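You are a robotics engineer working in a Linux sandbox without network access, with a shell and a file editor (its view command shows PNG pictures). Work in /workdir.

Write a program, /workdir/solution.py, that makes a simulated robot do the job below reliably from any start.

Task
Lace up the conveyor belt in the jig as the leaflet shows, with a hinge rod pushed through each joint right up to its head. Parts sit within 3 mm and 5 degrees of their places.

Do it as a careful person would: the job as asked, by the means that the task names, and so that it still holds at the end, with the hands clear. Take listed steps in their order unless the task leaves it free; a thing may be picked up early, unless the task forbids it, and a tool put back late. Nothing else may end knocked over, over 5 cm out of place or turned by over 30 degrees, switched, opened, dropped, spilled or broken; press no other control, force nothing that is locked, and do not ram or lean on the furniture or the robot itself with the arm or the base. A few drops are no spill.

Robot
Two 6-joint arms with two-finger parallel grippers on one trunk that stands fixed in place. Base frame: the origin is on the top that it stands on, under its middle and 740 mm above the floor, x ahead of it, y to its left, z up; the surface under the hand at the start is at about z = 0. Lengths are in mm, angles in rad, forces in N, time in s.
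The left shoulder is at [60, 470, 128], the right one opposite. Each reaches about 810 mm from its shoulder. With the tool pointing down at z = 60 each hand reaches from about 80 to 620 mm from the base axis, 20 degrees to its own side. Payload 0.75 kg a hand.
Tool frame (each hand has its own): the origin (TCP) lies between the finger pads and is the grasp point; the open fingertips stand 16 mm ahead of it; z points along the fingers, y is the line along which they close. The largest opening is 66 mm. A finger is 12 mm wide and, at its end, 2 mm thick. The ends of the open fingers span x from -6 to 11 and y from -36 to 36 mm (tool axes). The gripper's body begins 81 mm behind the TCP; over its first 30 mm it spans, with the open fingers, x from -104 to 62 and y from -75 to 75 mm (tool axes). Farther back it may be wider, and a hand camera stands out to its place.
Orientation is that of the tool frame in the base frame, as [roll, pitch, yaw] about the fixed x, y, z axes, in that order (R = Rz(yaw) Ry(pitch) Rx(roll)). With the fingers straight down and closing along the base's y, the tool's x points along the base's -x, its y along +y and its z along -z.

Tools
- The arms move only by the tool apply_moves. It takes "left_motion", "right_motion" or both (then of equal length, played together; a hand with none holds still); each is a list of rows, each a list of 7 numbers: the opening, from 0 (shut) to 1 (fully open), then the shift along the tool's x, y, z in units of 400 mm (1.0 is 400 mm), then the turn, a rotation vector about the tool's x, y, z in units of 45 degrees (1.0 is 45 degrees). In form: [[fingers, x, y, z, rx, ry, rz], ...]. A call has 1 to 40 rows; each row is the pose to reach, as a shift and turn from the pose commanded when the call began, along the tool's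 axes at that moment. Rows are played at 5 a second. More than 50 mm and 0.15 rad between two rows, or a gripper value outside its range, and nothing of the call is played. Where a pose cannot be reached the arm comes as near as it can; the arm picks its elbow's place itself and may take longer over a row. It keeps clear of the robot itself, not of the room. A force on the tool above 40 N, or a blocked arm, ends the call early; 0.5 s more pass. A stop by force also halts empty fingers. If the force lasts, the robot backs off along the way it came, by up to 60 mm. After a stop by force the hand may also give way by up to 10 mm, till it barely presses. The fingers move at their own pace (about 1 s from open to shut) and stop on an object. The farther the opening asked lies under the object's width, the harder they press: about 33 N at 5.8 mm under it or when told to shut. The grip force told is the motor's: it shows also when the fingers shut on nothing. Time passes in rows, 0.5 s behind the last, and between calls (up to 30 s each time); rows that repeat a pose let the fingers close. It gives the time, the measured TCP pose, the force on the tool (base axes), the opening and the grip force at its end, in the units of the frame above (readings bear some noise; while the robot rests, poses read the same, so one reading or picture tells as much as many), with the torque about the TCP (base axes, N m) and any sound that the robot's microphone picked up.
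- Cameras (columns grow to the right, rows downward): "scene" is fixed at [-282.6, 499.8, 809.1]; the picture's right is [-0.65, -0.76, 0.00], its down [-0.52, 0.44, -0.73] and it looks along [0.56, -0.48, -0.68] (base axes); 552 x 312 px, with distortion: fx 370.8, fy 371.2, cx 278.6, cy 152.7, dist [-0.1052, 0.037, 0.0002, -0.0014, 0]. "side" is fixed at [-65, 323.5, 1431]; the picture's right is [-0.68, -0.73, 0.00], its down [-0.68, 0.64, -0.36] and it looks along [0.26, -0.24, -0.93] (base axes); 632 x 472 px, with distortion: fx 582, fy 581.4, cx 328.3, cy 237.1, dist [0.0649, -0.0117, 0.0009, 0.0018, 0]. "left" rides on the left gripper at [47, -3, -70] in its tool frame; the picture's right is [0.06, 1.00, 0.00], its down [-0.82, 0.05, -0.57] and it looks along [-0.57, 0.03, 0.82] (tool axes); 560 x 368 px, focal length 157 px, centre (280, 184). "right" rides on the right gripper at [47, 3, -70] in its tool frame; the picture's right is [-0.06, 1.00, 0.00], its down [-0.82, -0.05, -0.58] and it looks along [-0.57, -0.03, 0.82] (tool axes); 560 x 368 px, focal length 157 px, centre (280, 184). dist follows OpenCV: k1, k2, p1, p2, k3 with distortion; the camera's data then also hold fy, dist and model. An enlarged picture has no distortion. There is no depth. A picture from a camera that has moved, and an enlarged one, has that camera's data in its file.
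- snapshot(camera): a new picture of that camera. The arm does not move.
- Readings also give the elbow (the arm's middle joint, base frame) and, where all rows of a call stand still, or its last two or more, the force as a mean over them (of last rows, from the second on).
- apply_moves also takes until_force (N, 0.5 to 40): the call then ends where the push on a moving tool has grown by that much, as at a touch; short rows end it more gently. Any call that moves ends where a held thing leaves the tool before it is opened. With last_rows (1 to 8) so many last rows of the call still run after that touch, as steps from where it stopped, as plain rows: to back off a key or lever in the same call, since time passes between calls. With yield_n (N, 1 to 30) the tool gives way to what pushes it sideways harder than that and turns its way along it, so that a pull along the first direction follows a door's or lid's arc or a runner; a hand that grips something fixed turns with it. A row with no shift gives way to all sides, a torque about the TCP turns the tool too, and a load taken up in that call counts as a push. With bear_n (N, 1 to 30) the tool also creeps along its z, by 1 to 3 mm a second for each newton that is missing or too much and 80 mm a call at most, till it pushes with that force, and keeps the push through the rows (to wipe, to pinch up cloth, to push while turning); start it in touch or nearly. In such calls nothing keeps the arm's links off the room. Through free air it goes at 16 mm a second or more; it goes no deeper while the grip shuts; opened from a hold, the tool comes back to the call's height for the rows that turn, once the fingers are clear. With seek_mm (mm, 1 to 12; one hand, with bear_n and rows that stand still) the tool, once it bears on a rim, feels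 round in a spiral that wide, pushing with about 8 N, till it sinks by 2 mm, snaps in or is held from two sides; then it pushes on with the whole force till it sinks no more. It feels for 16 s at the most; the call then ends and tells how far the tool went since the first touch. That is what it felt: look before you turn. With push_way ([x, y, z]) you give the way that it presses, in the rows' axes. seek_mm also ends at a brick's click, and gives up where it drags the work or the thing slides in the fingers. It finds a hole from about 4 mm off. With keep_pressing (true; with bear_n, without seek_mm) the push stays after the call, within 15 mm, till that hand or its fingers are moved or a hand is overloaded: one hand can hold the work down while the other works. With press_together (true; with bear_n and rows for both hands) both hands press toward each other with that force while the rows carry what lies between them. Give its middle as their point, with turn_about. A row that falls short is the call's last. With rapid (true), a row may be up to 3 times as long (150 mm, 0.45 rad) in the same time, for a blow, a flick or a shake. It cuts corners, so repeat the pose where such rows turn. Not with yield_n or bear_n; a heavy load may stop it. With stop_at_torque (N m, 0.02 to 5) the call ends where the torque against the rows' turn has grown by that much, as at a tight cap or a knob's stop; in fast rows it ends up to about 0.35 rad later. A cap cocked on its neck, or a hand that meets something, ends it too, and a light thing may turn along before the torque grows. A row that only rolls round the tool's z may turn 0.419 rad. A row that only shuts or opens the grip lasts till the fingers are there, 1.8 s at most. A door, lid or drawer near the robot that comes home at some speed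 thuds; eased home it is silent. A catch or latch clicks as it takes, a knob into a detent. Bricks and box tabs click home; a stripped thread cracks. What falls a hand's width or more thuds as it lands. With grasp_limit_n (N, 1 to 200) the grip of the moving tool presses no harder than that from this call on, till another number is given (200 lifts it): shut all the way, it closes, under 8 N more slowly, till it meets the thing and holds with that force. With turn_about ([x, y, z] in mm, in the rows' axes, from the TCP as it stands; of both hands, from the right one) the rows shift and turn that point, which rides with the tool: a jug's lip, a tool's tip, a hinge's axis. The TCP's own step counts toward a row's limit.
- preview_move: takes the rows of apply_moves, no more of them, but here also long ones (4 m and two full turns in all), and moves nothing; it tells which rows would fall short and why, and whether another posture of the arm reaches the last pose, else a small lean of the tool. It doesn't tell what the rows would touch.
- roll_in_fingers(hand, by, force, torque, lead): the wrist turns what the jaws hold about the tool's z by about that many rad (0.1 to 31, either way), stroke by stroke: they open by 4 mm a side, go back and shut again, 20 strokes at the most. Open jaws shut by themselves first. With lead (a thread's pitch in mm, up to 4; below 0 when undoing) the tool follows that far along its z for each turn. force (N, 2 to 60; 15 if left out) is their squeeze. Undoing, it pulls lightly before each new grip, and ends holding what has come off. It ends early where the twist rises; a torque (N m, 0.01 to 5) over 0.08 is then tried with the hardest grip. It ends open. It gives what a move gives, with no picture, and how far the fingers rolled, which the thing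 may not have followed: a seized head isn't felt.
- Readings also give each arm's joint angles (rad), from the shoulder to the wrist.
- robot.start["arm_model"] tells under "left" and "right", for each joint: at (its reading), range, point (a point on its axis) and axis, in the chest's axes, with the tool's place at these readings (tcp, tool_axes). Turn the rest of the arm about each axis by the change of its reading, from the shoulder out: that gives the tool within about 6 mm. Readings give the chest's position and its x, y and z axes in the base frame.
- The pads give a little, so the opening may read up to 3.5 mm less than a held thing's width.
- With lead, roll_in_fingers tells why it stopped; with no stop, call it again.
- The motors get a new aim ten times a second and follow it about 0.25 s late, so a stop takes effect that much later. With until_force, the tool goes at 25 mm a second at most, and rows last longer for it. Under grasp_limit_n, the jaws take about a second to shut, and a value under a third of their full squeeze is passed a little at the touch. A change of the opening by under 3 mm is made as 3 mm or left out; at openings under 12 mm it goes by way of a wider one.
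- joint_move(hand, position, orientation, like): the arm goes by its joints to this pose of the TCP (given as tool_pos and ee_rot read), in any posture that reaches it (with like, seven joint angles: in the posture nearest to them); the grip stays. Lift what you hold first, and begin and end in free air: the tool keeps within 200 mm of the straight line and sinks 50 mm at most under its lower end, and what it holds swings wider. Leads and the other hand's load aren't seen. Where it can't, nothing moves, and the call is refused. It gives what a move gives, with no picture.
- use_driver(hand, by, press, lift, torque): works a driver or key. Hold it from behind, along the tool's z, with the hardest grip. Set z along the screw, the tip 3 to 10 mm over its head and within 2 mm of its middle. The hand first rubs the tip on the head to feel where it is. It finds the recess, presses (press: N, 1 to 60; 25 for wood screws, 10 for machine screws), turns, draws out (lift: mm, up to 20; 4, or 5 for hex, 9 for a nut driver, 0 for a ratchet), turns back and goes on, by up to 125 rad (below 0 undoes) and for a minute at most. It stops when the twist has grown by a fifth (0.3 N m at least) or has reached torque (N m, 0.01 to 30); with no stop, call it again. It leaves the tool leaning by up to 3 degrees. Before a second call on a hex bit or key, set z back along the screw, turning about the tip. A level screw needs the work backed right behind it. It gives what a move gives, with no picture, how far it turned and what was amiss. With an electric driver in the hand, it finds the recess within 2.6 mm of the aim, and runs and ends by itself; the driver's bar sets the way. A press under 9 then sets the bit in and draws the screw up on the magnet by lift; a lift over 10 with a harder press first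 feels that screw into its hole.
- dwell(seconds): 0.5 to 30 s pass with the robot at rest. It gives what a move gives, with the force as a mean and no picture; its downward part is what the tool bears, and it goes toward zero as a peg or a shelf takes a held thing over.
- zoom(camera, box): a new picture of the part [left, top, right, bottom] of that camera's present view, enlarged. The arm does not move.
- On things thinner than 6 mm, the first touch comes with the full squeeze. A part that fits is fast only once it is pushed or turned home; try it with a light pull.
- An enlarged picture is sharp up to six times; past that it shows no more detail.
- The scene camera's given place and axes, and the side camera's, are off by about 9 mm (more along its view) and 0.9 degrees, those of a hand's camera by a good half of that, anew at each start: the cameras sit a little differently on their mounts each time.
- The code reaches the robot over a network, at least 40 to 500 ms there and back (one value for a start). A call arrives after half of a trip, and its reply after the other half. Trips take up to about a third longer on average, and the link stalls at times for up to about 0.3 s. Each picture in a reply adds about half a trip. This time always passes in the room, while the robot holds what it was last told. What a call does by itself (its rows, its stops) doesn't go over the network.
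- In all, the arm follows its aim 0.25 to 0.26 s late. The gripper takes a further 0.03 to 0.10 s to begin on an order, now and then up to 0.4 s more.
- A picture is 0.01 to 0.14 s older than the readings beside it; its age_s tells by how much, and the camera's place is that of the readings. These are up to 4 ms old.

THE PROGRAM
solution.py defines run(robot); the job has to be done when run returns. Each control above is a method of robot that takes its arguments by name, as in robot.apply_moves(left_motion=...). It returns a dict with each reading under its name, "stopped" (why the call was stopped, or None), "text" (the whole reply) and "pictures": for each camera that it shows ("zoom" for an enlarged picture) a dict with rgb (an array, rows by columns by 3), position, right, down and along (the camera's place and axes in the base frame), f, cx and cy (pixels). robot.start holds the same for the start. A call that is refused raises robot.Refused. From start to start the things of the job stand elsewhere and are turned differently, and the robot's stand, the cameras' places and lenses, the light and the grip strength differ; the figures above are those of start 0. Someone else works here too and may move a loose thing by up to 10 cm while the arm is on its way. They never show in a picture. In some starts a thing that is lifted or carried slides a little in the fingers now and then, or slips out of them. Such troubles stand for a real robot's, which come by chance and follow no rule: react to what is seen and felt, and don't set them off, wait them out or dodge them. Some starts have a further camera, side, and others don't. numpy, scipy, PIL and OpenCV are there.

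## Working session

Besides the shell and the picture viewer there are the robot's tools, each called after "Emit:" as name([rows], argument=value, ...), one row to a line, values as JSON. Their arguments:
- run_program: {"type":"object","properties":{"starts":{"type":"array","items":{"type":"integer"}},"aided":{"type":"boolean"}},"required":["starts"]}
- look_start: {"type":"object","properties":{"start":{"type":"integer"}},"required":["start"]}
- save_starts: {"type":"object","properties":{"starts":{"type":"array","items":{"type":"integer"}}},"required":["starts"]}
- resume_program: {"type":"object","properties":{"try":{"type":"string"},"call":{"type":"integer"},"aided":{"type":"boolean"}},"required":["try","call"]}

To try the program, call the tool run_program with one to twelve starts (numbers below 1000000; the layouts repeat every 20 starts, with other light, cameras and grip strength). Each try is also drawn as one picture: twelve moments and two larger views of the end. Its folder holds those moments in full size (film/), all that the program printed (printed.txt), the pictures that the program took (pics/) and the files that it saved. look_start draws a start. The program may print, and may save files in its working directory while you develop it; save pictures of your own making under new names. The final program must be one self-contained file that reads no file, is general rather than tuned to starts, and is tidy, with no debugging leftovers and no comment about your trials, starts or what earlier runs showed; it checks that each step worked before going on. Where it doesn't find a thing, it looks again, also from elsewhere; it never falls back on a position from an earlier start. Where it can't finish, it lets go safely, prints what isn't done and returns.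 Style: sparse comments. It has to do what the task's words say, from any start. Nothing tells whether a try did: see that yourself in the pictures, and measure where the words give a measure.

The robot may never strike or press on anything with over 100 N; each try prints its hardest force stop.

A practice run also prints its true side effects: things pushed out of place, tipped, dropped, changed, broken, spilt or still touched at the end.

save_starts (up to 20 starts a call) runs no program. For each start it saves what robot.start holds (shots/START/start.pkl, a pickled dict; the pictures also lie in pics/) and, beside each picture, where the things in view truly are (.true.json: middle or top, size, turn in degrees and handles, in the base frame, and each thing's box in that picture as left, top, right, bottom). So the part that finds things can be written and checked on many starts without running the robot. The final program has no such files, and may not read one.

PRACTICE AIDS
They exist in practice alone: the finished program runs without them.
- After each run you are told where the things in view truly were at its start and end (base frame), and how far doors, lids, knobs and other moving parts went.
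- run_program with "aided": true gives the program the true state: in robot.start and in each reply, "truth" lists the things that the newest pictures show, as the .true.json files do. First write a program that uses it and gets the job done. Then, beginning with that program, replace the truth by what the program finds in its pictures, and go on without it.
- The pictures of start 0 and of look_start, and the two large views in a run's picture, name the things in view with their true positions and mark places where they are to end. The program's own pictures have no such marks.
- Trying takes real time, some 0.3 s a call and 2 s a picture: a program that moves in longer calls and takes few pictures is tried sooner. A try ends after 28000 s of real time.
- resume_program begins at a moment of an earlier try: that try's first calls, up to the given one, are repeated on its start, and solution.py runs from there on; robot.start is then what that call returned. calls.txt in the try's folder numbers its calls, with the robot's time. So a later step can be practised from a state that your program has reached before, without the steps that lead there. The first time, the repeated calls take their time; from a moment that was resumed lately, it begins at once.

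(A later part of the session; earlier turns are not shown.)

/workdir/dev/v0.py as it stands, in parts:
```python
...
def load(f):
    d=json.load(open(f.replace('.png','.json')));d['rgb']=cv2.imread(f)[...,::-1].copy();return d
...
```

View /workdir/start0/pics/000_side.png

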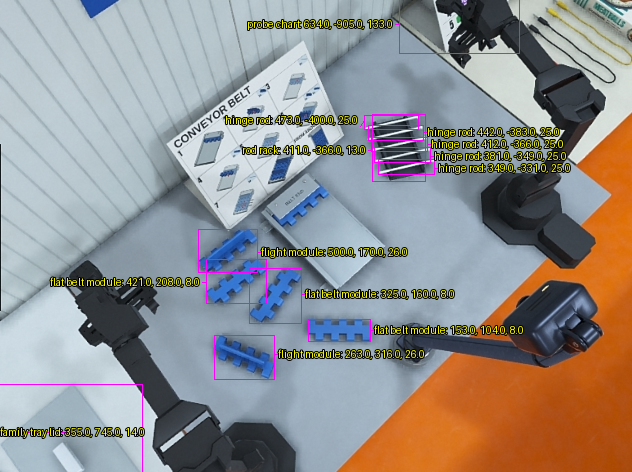

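View /workdir/start0/pics/000_scene.png

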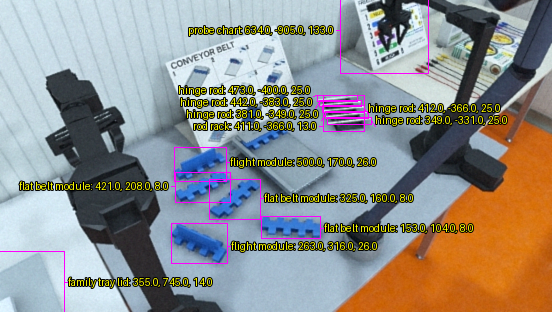

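```bash
cd /workdir; cat lib0.py mont.py dev/t4.py; ls runs/005_start1/pics/*.png runs/006_start1/pics/*.png | xargs -n1 basename | tr '\n' ' '; python -c "
import json
d=json.load(open('shots/1/pics/000_side.true.json'))
print(json.dumps(d)[:3500])"
```

```text
import numpy as np, cv2, pickle, time
from scipy.spatial.transform import Rotation as Rot
R0=np.diag([-1.,1,-1])
def Rz(a): return Rot.from_rotvec([0,0,a]).as_matrix()
def Ry(a): return Rot.from_rotvec([0,a,0]).as_matrix()
def Rx(a): return Rot.from_rotvec([a,0,0]).as_matrix()
def down(h,pitch=0): return Rz(np.radians(h))@Ry(-np.radians(pitch))@R0
def proj(c,P):
    d=np.array(P,float)-c['position']
    return np.array([c['cx']+c['f']*(d@c['right'])/(d@c['along']), c['cy']+c['f']*(d@c['down'])/(d@c['along'])])
LOG=[]
class Arm:
    def __init__(s,robot,side):
        s.r=robot;s.side=side;s.last=robot.start
        s.p,s.R=s.read();s.g=1.0
    def read(s):
        return np.array(s.last[s.side+'_tool_pos']),Rot.from_euler('xyz',s.last[s.side+'_ee_rot']).as_matrix()
    def go(s,p=None,R=None,g=None,step=30,turn=.12,hold=0,**kw):
        p=s.p if p is None else np.array(p,float);R=s.R if R is None else R;g=s.g if g is None else g
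        d=s.R.T@(p-s.p);w=Rot.from_matrix(s.R.T@R).as_rotvec()
        n=int(max(1,np.ceil(np.linalg.norm(d)/step),np.ceil(np.linalg.norm(w)/turn)))
        rows=[[g,*(d*k/n/400),*(w*k/n/(np.pi/4))] for k in list(range(1,n+1))+[n]*hold]
        s.last=s.r.apply_moves(**{s.side+'_motion':rows},**kw)
        s.p,s.R,s.g=p,R,g
        q,Q=s.read()
        print(s.side,'cmd',p.round(1),'err',(q-p).round(1),np.degrees(Rot.from_matrix(Q@R.T).as_rotvec()).round(1),'F',s.last[s.side+'_ft_force'],'q',s.last[s.side+'_joint angles'],'w',s.last[s.side+'_grip_width'],s.last['stopped'],list(s.last.get('pictures',{})))
        LOG.append((s.side,p,R,{k:v for k,v in s.last.items() if k!='pictures'}))
        return s.last
def zoomat(robot,cam,c,P,k):
    u=proj(c,P);H,W=c['rgb'].shape[:2]
    x=np.clip(u[0],W/k/2,W-W/k/2);y=np.clip(u[1],H/k/2,H-H/k/2)
    return robot.zoom(camera=cam,box=[x-W/k/2,y-H/k/2,x+W/k/2,y+H/k/2])['pictures']['zoom']
import sys,cv2,numpy as np
def mont(files,out,cols=3,scale=1.0):
    ims=[cv2.imread(f) if isinstance(f,str) else f for f in files]
    ims=[cv2.resize(i,None,fx=scale,fy=scale,interpolation=cv2.INTER_CUBIC if scale>1 else cv2.INTER_AREA) for i in ims]
    h=max(i.shape[0] for i in ims); w=max(i.shape[1] for i in ims)
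    rows=(len(ims)+cols-1)//cols
    G=np.zeros((rows*h,cols*w,3),np.uint8)
    for k,i in enumerate(ims):
        G[k//cols*h:k//cols*h+i.shape[0],k%cols*w:k%cols*w+i.shape[1]]=i
    cv2.imwrite(out,G)
if __name__=='__main__':
    mont(sys.argv[4:],sys.argv[1],int(sys.argv[2]),float(sys.argv[3]))
import sys;sys.path.insert(0,'dev');sys.path.insert(0,'.')
from v0 import *;from kin import *
np.set_printoptions(suppress=True,linewidth=200,precision=2)
NOM=pose((47.15,-2.8,-70.05))@pose(r=Rot.from_euler('xyz',[-35.12,0,86.56],degrees=True).as_rotvec())
x,Y=pickle.load(open('dev/fing.pkl','rb'));ALL={}
for k,s in enumerate((2,5,8,10)):
    things,out=pickle.load(open(f'runs/007_start{s}/data.pkl','rb'));H=NOM@pose(Y[k,:3],Y[k,3:])
    mods=[(flat(*t['centre'][:2],0,t['yaw']+90),module('flight' in t['name'],b=10.5,kw=18.1,fl=(2.2,60,52))) for t in things if 'module' in t['name']]
    obs=[];G=[]
    for p,R,last,r in out[1:]:
        v=View(r['pictures']['left']);Tr=v.T@inv(NOM);v.T=Tr@H
        hide=[box(-24,12,s_*33,s_*100,-60,0) for s_ in(1,-1)]
        best=sorted(range(len(mods)),key=lambda i:np.linalg.norm(mods[i][0][:2,3]-p[:2]))
        T,parts=mods[best[0]]
        M,S,tg,res,fr=fit(v,coarse(v,T,parts,25),parts,reaches=(10,8,5,3,3));C=T@inv(M);o=[]
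        for i in best:
            T,parts=mods[i]
            try: S=outline(v,inv(C)@T,parts)
            except Exception: continue
            if len(S)<40: continue
            try: M,S,tg,res,fr=fit(v,inv(C)@T,parts,reaches=(6,3,3),rot_sig=.01)
            except Exception: continue
            if fr>.75 and np.median(abs(res))<.3: o.append((i,pts(S,parts),tg,S[:,4:6]))
        obs.append((v,o,Tr,p,R,last));G.append(C)
    n=len(obs)
    def F(z):
        out=[];dm=z[:15].reshape(5,3)
        for j,(v,o,*_) in enumerate(obs):
            y=z[15+6*j:21+6*j];Ci=inv(G[j]@pose(y[:3],y[3:]))
            for i,P,tg,nn in o: out.append(((v.px(tr(Ci@mods[i][0]@flat(dm[i,0],dm[i,1],0,dm[i,2]),P))-tg)*nn).sum(1))
        return np.concatenate(out+[z[:15]])
    r=least_squares(F,np.zeros(15+6*n),loss='cauchy',f_scale=.4,x_scale='jac',max_nfev=12)
    print('start',s,np.median(abs(r.fun)),r.x[:15]);rows=[]
    for j,(v,o,Tr,p,R,last) in enumerate(obs):
        y=r.x[15+6*j:21+6*j];Tt=G[j]@pose(y[:3],y[3:])@inv(H)
        Tc=np.eye(4);Tc[:3,:3]=R;Tc[:3,3]=p
        rows.append((Tc,Tr,Tt,len(o)))
        if k in(0,2): print(len(o),p.round(0),'true-read',Tt[:3,3]-Tr[:3,3],np.degrees(Rot.from_matrix(Tt[:3,:3]@Tr[:3,:3].T).as_rotvec()),'dq',((ik(Tt,470)-ik(Tr,470))*1000).round(0),'lag',((ik(Tr,470)-ik(Tc,470))*1000).round(0))
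    ALL[s]=rows
pickle.dump(ALL,open('dev/arm.pkl','wb'))
000_left.png 000_right.png 000_scene.png 000_side.png 001_zoom.png 002_zoom.png 003_zoom.png 004_zoom.png 005_zoom.png 006_zoom.png 007_zoom.png 008_zoom.png 012_left.png 013_zoom.png 015_left.png 016_zoom.png 022_right.png 023_zoom.png 025_right.png 026_zoom.png 000_left.png 000_right.png 000_scene.png 000_side.png 001_zoom.png 002_zoom.png 003_zoom.png 004_zoom.png 005_zoom.png 006_zoom.png 007_zoom.png 008_zoom.png 013_right.png 014_zoom.png 017_right.png 018_zoom.png 019_zoom.png 021_right.png 022_zoom.png 026_right.png 027_zoom.png 032_left.png 033_zoom.png 035_left.png 036_zoom.png 039_left.png 040_zoom.png 043_left.png 045_zoom.png 047_left.png 048_zoom.png 050_left.png 051_zoom.png 054_left.png 055_zoom.png 057_zoom.png 060_zoom.png {"time_s": 0.0, "things": [{"name": "flight module", "centre": [295.0, 432.0, 26.0], "size": [151.0, 54.0, 52.0], "yaw": -147.0, "tilt": 0, "foot_top_z": [0.0, 52.0], "box": [152, 177, 187, 241]}, {"name": "hinge rod", "centre": [256.0, -262.0, 25.0], "size": [10.0, 10.0, 155.0], "yaw": -11.0, "tilt": 90, "foot_top_z": [19.0, 31.0], "box": [422, 265, 488, 292]}, {"name": "flat belt module", "centre": [175.0, 269.0, 8.0], "size": [151.0, 54.0, 16.0], "yaw": 101.0, "tilt": 0, "foot_top_z": [0.0, 16.0], "box": [187, 257, 255, 281]}, {"name": "hinge rod", "centre": [292.0, -269.0, 25.0], "size": [10.0, 10.0, 155.0], "yaw": 169.0, "tilt": 90, "foot_top_z": [19.0, 31.0], "box": [427, 250, 493, 277]}, {"name": "flat belt module", "centre": [267.0, 202.0, 8.0], "size": [151.0, 54.0, 16.0], "yaw": -97.0, "tilt": 0, "foot_top_z": [0.0, 16.0], "box": [227, 218, 290, 258]}, {"name": "hinge rod", "centre": [326.0, -275.0, 25.0], "size": [10.0, 10.0, 155.0], "yaw": 169.0, "tilt": 90, "foot_top_z":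 [19.0, 31.0], "box": [431, 237, 497, 263]}, {"name": "flight module", "centre": [450.0, 296.0, 26.0], "size": [151.0, 54.0, 52.0], "yaw": 87.0, "tilt": 0, "foot_top_z": [0.0, 52.0], "box": [208, 145, 270, 178]}, {"name": "hinge rod", "centre": [361.0, -282.0, 25.0], "size": [10.0, 10.0, 155.0], "yaw": 169.0, "tilt": 90, "foot_top_z": [19.0, 31.0], "box": [436, 224, 501, 250]}, {"name": "flat belt module", "centre": [357.0, 231.0, 8.0], "size": [151.0, 54.0, 16.0], "yaw": -90.0, "tilt": 0, "foot_top_z": [0.0, 16.0], "box": [225, 185, 288, 217]}, {"name": "hinge rod", "centre": [395.0, -288.0, 25.0], "size": [10.0, 10.0, 155.0], "yaw": 169.0, "tilt": 90, "foot_top_z": [19.0, 31.0], "box": [441, 211, 506, 236]}, {"name": "rod rack", "centre": [326.0, -276.0, 13.0], "size": [100.0, 180.0, 26.0], "yaw": -101.0, "tilt": 0, "foot_top_z": [0.0, 26.0], "box": [429, 210, 495, 296]}, {"name": "probe chart", "centre": [584.0, -855.0, 133.0], "size": [420.0, 193.0, 265.0], "yaw": -90.0, "tilt": 0, "foot_top_z": [0.0, 265.0], "box": [639, 146, 661, 157]}, {"name": "leaflet", "centre": [568.0, -78.0, 133.0], "size": [420.0, 193.0, 265.0], "yaw": -92.0, "tilt": 0, "foot_top_z": [0.0, 265.0], "box": [305, 40, 522, 199]}]}
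```

```bash
cd /workdir; P=runs/006_start1/pics; python mont.py pics/a.png 3 1 $P/013_right.png $P/014_zoom.png $P/017_right.png $P/018_zoom.png $P/021_right.png $P/022_zoom.png $P/026_right.png $P/027_zoom.png $P/032_left.png $P/035_left.png $P/039_left.png $P/054_left.png;  P=runs/005_start1/pics; python mont.py pics/b.png 3 1 $P/001_zoom.png $P/002_zoom.png $P/003_zoom.png $P/012_left.png $P/022_right.png $P/023_zoom.png
```

```text
(no output)
```

View /workdir/pics/a.png

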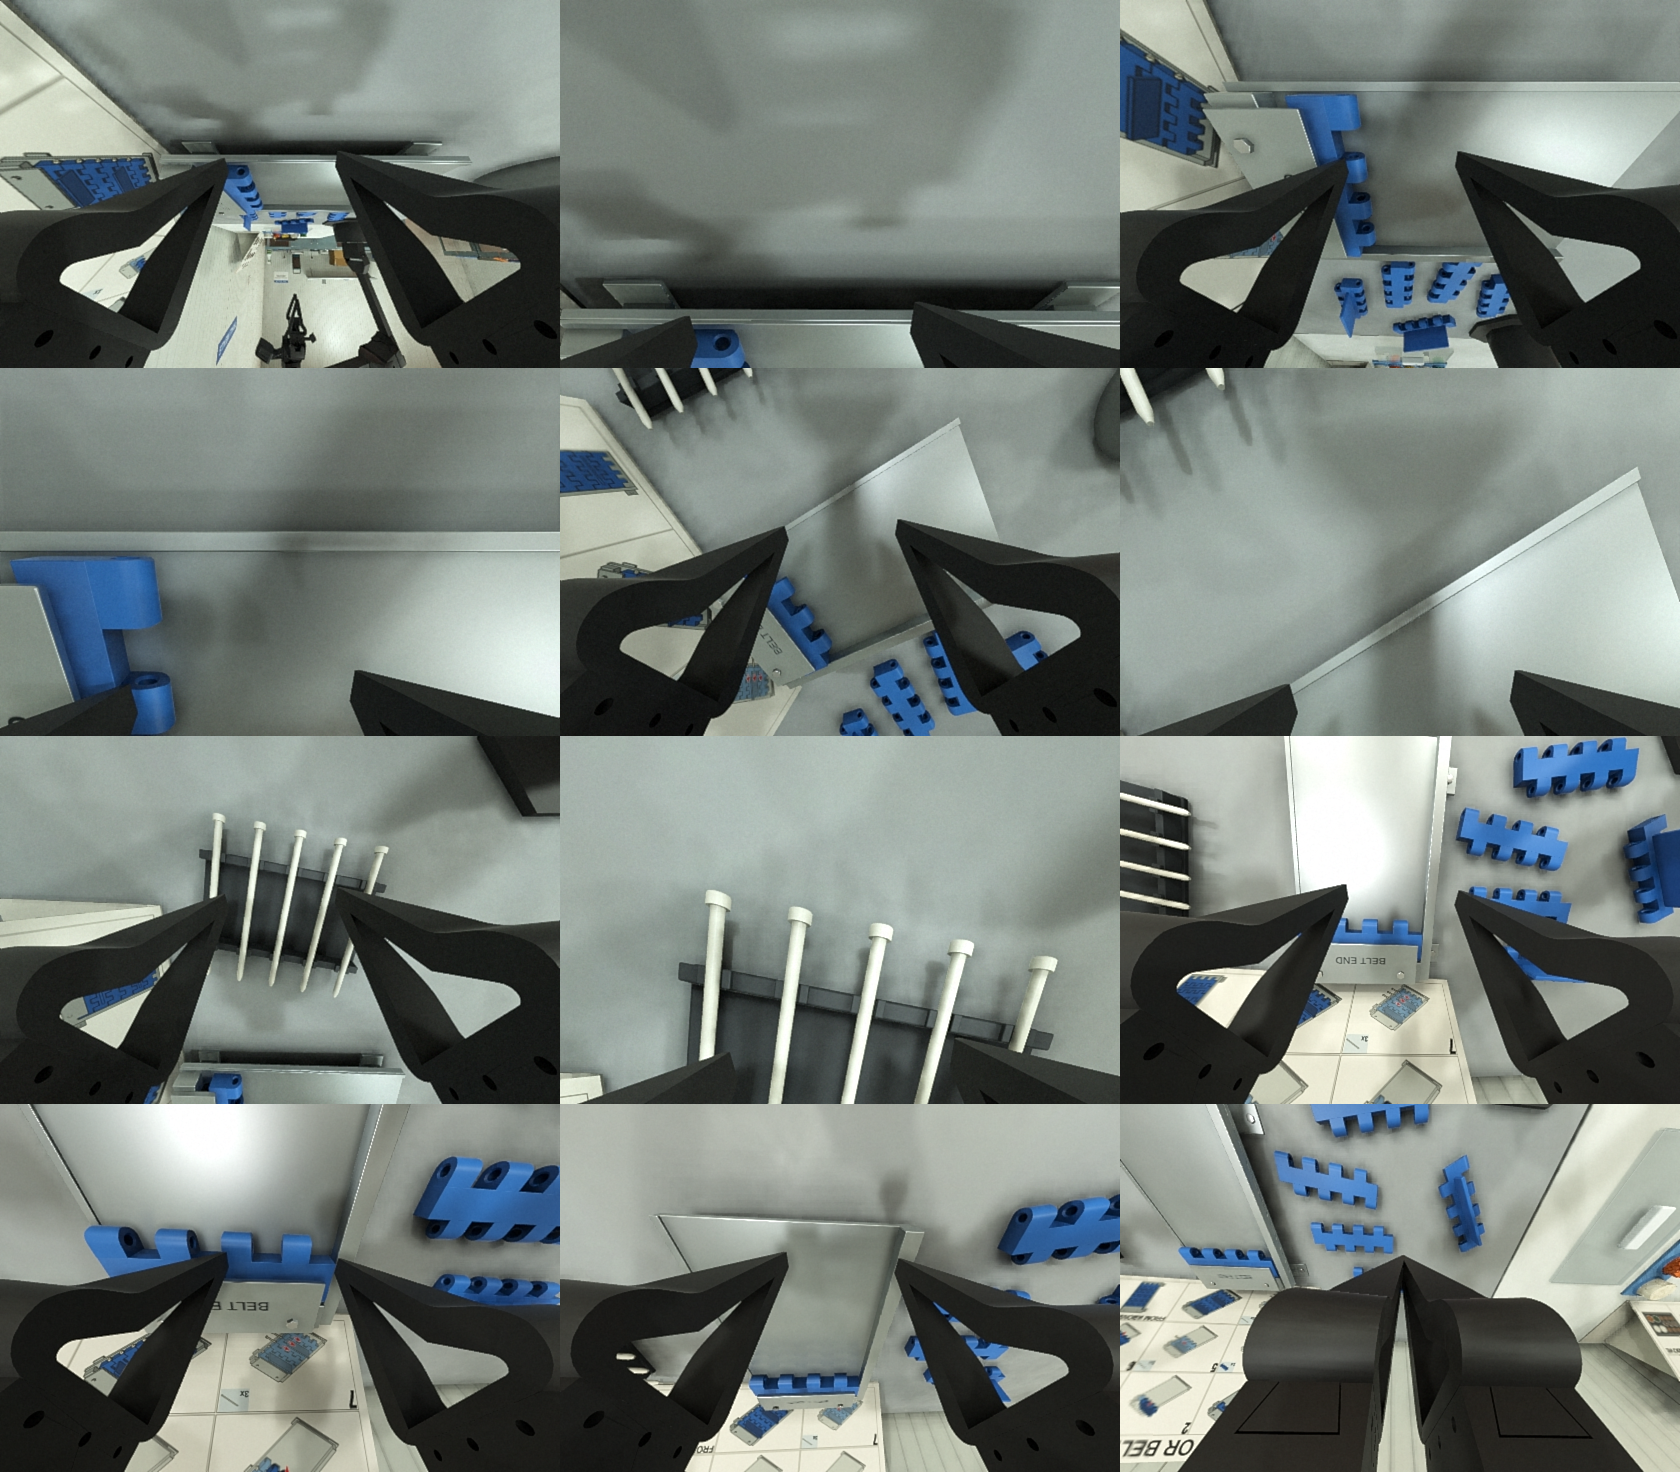

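View /workdir/pics/b.png

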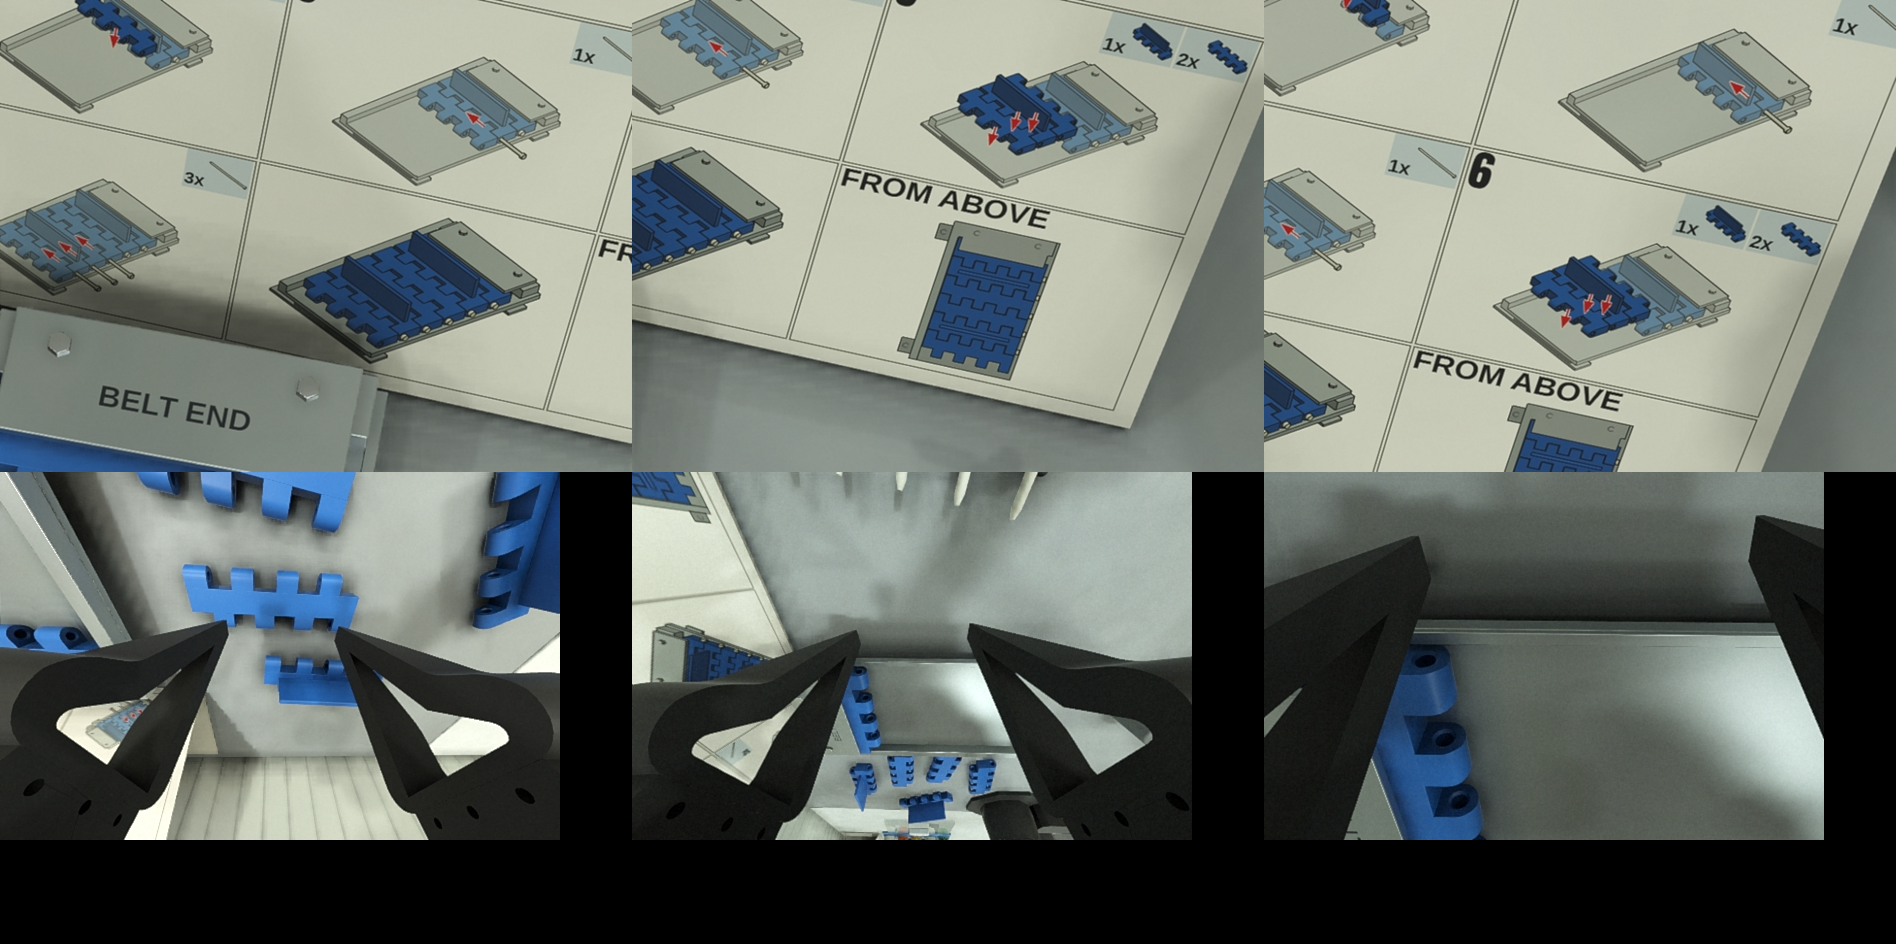

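```bash
cd /workdir
python - <<'E'
import pickle,json,glob,numpy as np
d=pickle.load(open('shots/0/start.pkl','rb'))
print(d.keys())
for s in ('left','right'):
    print([ (j['range']) for j in d['arm_model'][s]['joints']] if 'joints' in d['arm_model'][s] else d['arm_model'][s])
for s in range(20):
    th={}
    for f in glob.glob(f'shots/{s}/pics/*.true.json'):
        for t in json.load(open(f))['things']: th[(t['name'],tuple(t['centre']))]=t
    d=pickle.load(open(f'shots/{s}/start.pkl','rb'))
    o=lambda n:[(int(t['centre'][0]),int(t['centre'][1]),int(t['yaw'])) for t in th.values() if t['name']==n]
    print(s,'leaf',*o('leaflet'),'rack',*o('rod rack'),'fli',*o('flight module'),'flat',*o('flat belt module'),[k for k in d['pictures'] if 'dist' in d['pictures'][k]], np.round(d['pictures']['scene']['position']))
names={}
for s in range(20):
    for f in glob.glob(f'shots/{s}/pics/*.true.json'):
        for t in json.load(open(f))['things']: names.setdefault(t['name'],set()).add((s,tuple(t['centre'][:2])))
for n,v in names.items():
    a=np.array([p for _,p in v]);print(n,len(v),a.min(0),a.max(0))
E
```

```text
dict_keys(['stopped', 'text', 'time_s', 'left_tool_pos', 'left_ee_rot', 'left_ft_force', 'left_moment', 'left_grip_width', 'left_grasp_force', 'left_joint angles', 'left_elbow', 'right_tool_pos', 'right_ee_rot', 'right_ft_force', 'right_moment', 'right_grip_width', 'right_grasp_force', 'right_joint angles', 'right_elbow', 'chest position', 'chest axes', 'pictures', 'arm_model'])
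{'at': [0.10612, 0.00401, 0.0, 1.49679, 0.00105, 1.6626, 0.10367], 'range': [[-3.05433, 3.05433], [-1.81514, 1.22173], [0.0, 0.0], [0.03491, 3.10669], [-3.05433, 3.05433], [-1.8326, 2.19911], [-3.05433, 3.05433]], 'point': [[60.0, 470.0, -48.0], [60.0, 470.0, 0.0], [60.0, 470.0, 0.0], [120.4, 463.6, 299.8], [318.8, 442.4, 313.8], [418.0, 431.9, 320.8], [415.7, 432.0, 216.1]], 'axis': [[0.0, 0.0, -1.0], [0.1059, 0.9944, 0.0], [0.0, 0.0, 0.0], [0.1059, 0.9944, 0.0], [-0.9919, 0.1057, -0.07], [0.106, 0.9944, -0.0011], [0.0217, -0.0012, 0.9998]], 'slides': [False, False, False, False, False, False, False], 'tcp': [413.7, 432.1, 121.1], 'tool_axes': [[-0.9998, 0.0017, 0.0209], [0.0017, 1.0, 0.0011], [-0.0209, 0.0012, -0.9998]]}
{'at': [-0.32027, 0.03089, 0.0, 1.58581, -0.00192, 1.55195, -0.31625], 'range': [[-3.05433, 3.05433], [-1.81514, 1.22173], [0.0, 0.0], [0.03491, 3.10669], [-3.05433, 3.05433], [-1.8326, 2.19911], [-3.05433, 3.05433]], 'point': [[60.0, -470.0, -48.0], [60.0, -470.0, 0.0], [60.0, -470.0, 0.0], [125.3, -491.7, 298.0], [314.9, -554.6, 288.8], [409.7, -586.0, 284.2], [407.0, -585.3, 179.5]], 'axis': [[0.0, 0.0, 1.0], [0.3149, 0.9491, 0.0], [0.0, 0.0, 0.0], [0.3149, 0.9491, 0.0], [0.9481, -0.3146, -0.046], [0.3148, 0.9492, -0.0019], [-0.0264, 0.0068, -0.9996]], 'slides': [False, False, False, False, False, False, False], 'tcp': [404.5, -584.7, 84.6], 'tool_axes': [[-0.9997, 0.0048, 0.0256], [0.005, 1.0, 0.0067], [-0.0256, 0.0068, -0.9996]]}
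0 leaf rack (411, -366, -119) fli (263, 316, 25) (500, 170, -92) flat (153, 104, 46) (325, 160, -77) (421, 208, -93) ['scene', 'side'] [-283.  500.  809.]
1 leaf (568, -78, -92) rack (326, -276, -101) fli (295, 432, -147) (450, 296, 87) flat (175, 269, 101) (267, 202, -97) (357, 231, -90) ['scene', 'side'] [-388. -535.  709.]
2 leaf rack (333, -277, -101) fli (332, 437, 32) (500, 220, -92) flat (108, 170, 134) (273, 232, -76) (393, 234, -65) ['scene', 'side'] [ 54. 566. 965.]
3 leaf rack (289, -213, -79) fli (350, 436, -27) (508, 324, -173) flat (176, -65, 179) (319, 283, -68) (41, 224, -173) ['scene', 'side'] [-150.  438.  924.]
4 leaf (636, -58, -93) rack (396, -279, -99) fli (294, 396, 5) (556, 315, 177) flat (91, 56, -87) (424, -126, -8) (285, 256, 167) ['scene', 'side'] [ -420. -1110.  1237.]
5 leaf rack (355, -407, -70) fli (379, 362, 3) (444, 225, -88) flat (208, 236, -81) (127, 51, 83) (343, 165, -73) ['scene', 'side'] [-214.  485.  918.]
6 leaf rack (347, -244, -70) fli (432, 466, 121) (351, 224, 107) flat (240, 263, -89) (93, 167, -95) (360, -76, 173) ['scene', 'side'] [-306.  547.  896.]
7 leaf rack (265, -349, -104) fli (241, 410, 130) (550, 275, -115) flat (125, 100, 29) (303, 224, -73) (398, 175, 90) ['scene', 'side'] [ -66. -492.  925.]
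8 leaf (571, -104, -95) rack (282, -310, -75) fli (91, 248, 4) (449, 216, 130) flat (103, 88, -104) (315, 148, 91) (310, 356, -103) ['scene', 'side'] [-177. -549.  880.]
9 leaf (571, -173, -96) rack (216, -307, -64) fli (272, 400, 144) (548, 154, 55) flat (99, 128, -158) (237, 179, -94) (370, 174, -107) ['scene', 'side'] [-149. -424.  938.]
10 leaf (489, -75, -90) rack (315, -449, -72) fli (347, 328, 20) (341, 180, -89) flat (38, 119, -158) (181, 142, -92) (260, 157, -91) ['scene', 'side'] [-322.  470.  877.]
11 leaf (519, -102, -93) rack (239, -277, -99) fli (237, 354, 158) (450, 230, -47) flat (72, 180, 179) (195, 193, -93) (318, 165, -86) ['scene', 'side'] [-333. -466.  840.]
12 leaf (573, -137, -94) rack (318, -449, -96) fli (238, 381, -41) (559, 216, 142) flat (25, 192, -157) (257, 185, -96) (387, 183, -83) ['scene', 'side'] [-276. -909. 1095.]
13 leaf rack (267, -243, -104) fli (527, 392, -81) (300, 418, 73) flat (86, 219, 151) (271, 241, -88) (394, 190, 92) ['scene', 'side'] [-309. -665.  706.]
14 leaf rack (288, -431, -121) fli (241, 364, 21) (498, 263, 131) flat (135, 183, -89) (220, 181, -93) (319, 115, -95) ['scene', 'side'] [-15. 540. 966.]
15 leaf rack (346, -332, -125) fli (276, 372, 175) (408, 346, 94) flat (118, 113, -5) (267, 138, -84) (351, 152, -92) ['scene', 'side'] [ -29. -743.  793.]
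16 leaf (582, -89, -90) rack (271, -369, -62) fli (295, 365, 80) (493, 259, 134) flat (115, 175, 36) (269, 173, -88) (363, 118, -94) ['scene', 'side'] [ -406. -1152.  1254.]
17 leaf rack (378, -251, -82) fli (208, 374, -161) (614, 245, -2) flat (98, 131, 159) (288, 228, -62) (398, 160, -89) ['scene', 'side'] [ -338. -1116.  1290.]
18 leaf rack (255, -336, -76) fli (243, 332, 154) (455, 302, 15) flat (139, 96, -135) (276, 156, -90) (367, 157, 73) ['scene', 'side'] [-215. -475.  859.]
19 leaf rack (344, -310, -52) fli (224, 328, 163) (557, 218, 7) flat (126, 110, 36) (263, 174, -89) (379, 143, -107) ['scene', 'side'] [-152.  454.  853.]
flight module 40 [ 91. 154.] [614. 466.]
hinge rod 100 [ 153. -470.] [ 473. -199.]
flat belt module 60 [  25. -126.] [424. 356.]
rod rack 20 [ 216. -449.] [ 411. -213.]
family tray lid 7 [255. 745.] [355. 845.]
probe chart 5 [ 534. -905.] [ 634. -805.]
leaflet 8 [ 489. -173.] [636. -58.]
```

```bash
cd /workdir; cat > solution.py <<'E'
import numpy as np, pickle, cv2
from scipy.spatial.transform import Rotation as Rot
def run(robot):
    out=[];th={}
    def keep(tag,r):
        for t in r.get('truth',[]) if isinstance(r.get('truth',[]),list) else r['truth']['things']: th[(t['name'],tuple(t['centre']))]=t
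        out.append((tag,r))
    def go(side,p,h,tilt=0):
        R=Rot.from_euler('z',h,degrees=True)*Rot.from_euler('y',-tilt,degrees=True)*Rot.from_matrix(np.diag([-1.,1,-1]))
        robot.joint_move(hand=side,position=[float(a) for a in p],orientation=[float(a) for a in R.as_euler('xyz')])
    keep('start',robot.start)
    keep('fingers',robot.zoom(camera='left',box=[170,110,390,255]))
    keep('fingers',robot.zoom(camera='right',box=[170,110,390,255]))
    for y in (370,170,-10):
        go('left',(300,y,270),-90);keep('survey',robot.snapshot(camera='left'))
    go('left',(300,0,200),0,20);keep('leaflet',robot.zoom(camera='left',box=[140,150,420,334]))
    go('left',(300,400,270),-45)
    for y in (-380,-220):
        go('right',(300,y,250),90);keep('survey',robot.snapshot(camera='right'))
    k=[t for t in th.values() if t['name']=='rod rack'][0];h=(k['yaw']%180);d=np.array([np.cos(np.radians(h)),np.sin(np.radians(h))])
    go('right',(*(np.array(k['centre'][:2])+d*25),160),h);keep('rack',robot.snapshot(camera='right'))
    go('right',(*(np.array(k['centre'][:2])-d*60),75),h);keep('rack',robot.snapshot(camera='right'))
    pickle.dump((list(th.values()),out),open('data.pkl','wb'))
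E
```

```text
(no output)
```

Emit:
run_program(starts=[0], aided=true)

```text
start 0: the program crashed; ended at 5 s after 7 calls; force stops 0; side effects: none; picture: runs/010_start0/film.png
truly, at the start (base frame, mm): flight module middle [263.0, 316.0, 26.0], turned 25.0 degrees; hinge rod middle [349.0, -331.0, 25.0], turned -29.0 degrees; flat belt module middle [153.0, 104.0, 8.0], turned 46.0 degrees; hinge rod middle [381.0, -349.0, 25.0], turned 151.0 degrees; flat belt module middle [325.0, 160.0, 8.0], turned -77.0 degrees; hinge rod middle [412.0, -366.0, 25.0], turned 151.0 degrees; flight module middle [500.0, 170.0, 26.0], turned -92.0 degrees; hinge rod middle [442.0, -383.0, 25.0], turned 151.0 degrees; flat belt module middle [421.0, 208.0, 8.0], turned -93.0 degrees; hinge rod middle [473.0, -400.0, 25.0], turned 151.0 degrees; rod rack middle [411.0, -366.0, 13.0], turned -119.0 degrees; family tray lid middle [355.0, 745.0, 14.0], turned 0.0 degrees; probe chart middle [634.0, -905.0, 133.0], turned -90.0 degrees
truly, at the end (base frame, mm): flight module middle [263.0, 316.0, 26.0], turned 25.0 degrees; hinge rod middle [349.0, -331.0, 25.0], turned -29.0 degrees; flat belt module middle [153.0, 104.0, 8.0], turned 46.0 degrees; hinge rod middle [381.0, -349.0, 25.0], turned 151.0 degrees; flat belt module middle [325.0, 160.0, 8.0], turned -77.0 degrees; hinge rod middle [412.0, -366.0, 25.0], turned 151.0 degrees; flight module middle [500.0, 170.0, 26.0], turned -92.0 degrees; hinge rod middle [442.0, -383.0, 25.0], turned 151.0 degrees; flat belt module middle [421.0, 208.0, 8.0], turned -93.0 degrees; hinge rod middle [473.0, -400.0, 25.0], turned 151.0 degrees; rod rack middle [411.0, -366.0, 13.0], turned -119.0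 degrees; probe chart middle [634.0, -905.0, 133.0], turned -90.0 degrees
Traceback (most recent call last):
  File "solution.py", line 15, in run
    go('left',(300,y,270),-90);keep('survey',robot.snapshot(camera='left'))
    ~~^^^^^^^^^^^^^^^^^^^^^^^^
  File "solution.py", line 10, in go
    robot.joint_move(hand=side,position=[float(a) for a in p],orientation=[float(a) for a in R.as_euler('xyz')])
    ~~~~~~~~~~~~~~~~^^^^^^^^^^^^^^^^^^^^^^^^^^^^^^^^^^^^^^^^^^^^^^^^^^^^^^^^^^^^^^^^^^^^^^^^^^^^^^^^^^^^^^^^^^^^
Refused: it found no way there; nothing moved
```

```bash
cd /workdir; sed -i "s/for y in (370,170,-10):/for y,z in ((370,280),(190,280),(30,200)):/; s/go('left',(300,y,270),-90)/go('left',(300,y,z),-90)/; s/go('left',(300,0,200),0,20)/go('left',(300,20,200),0,20)/" solution.py
```

```text
(no output)
```

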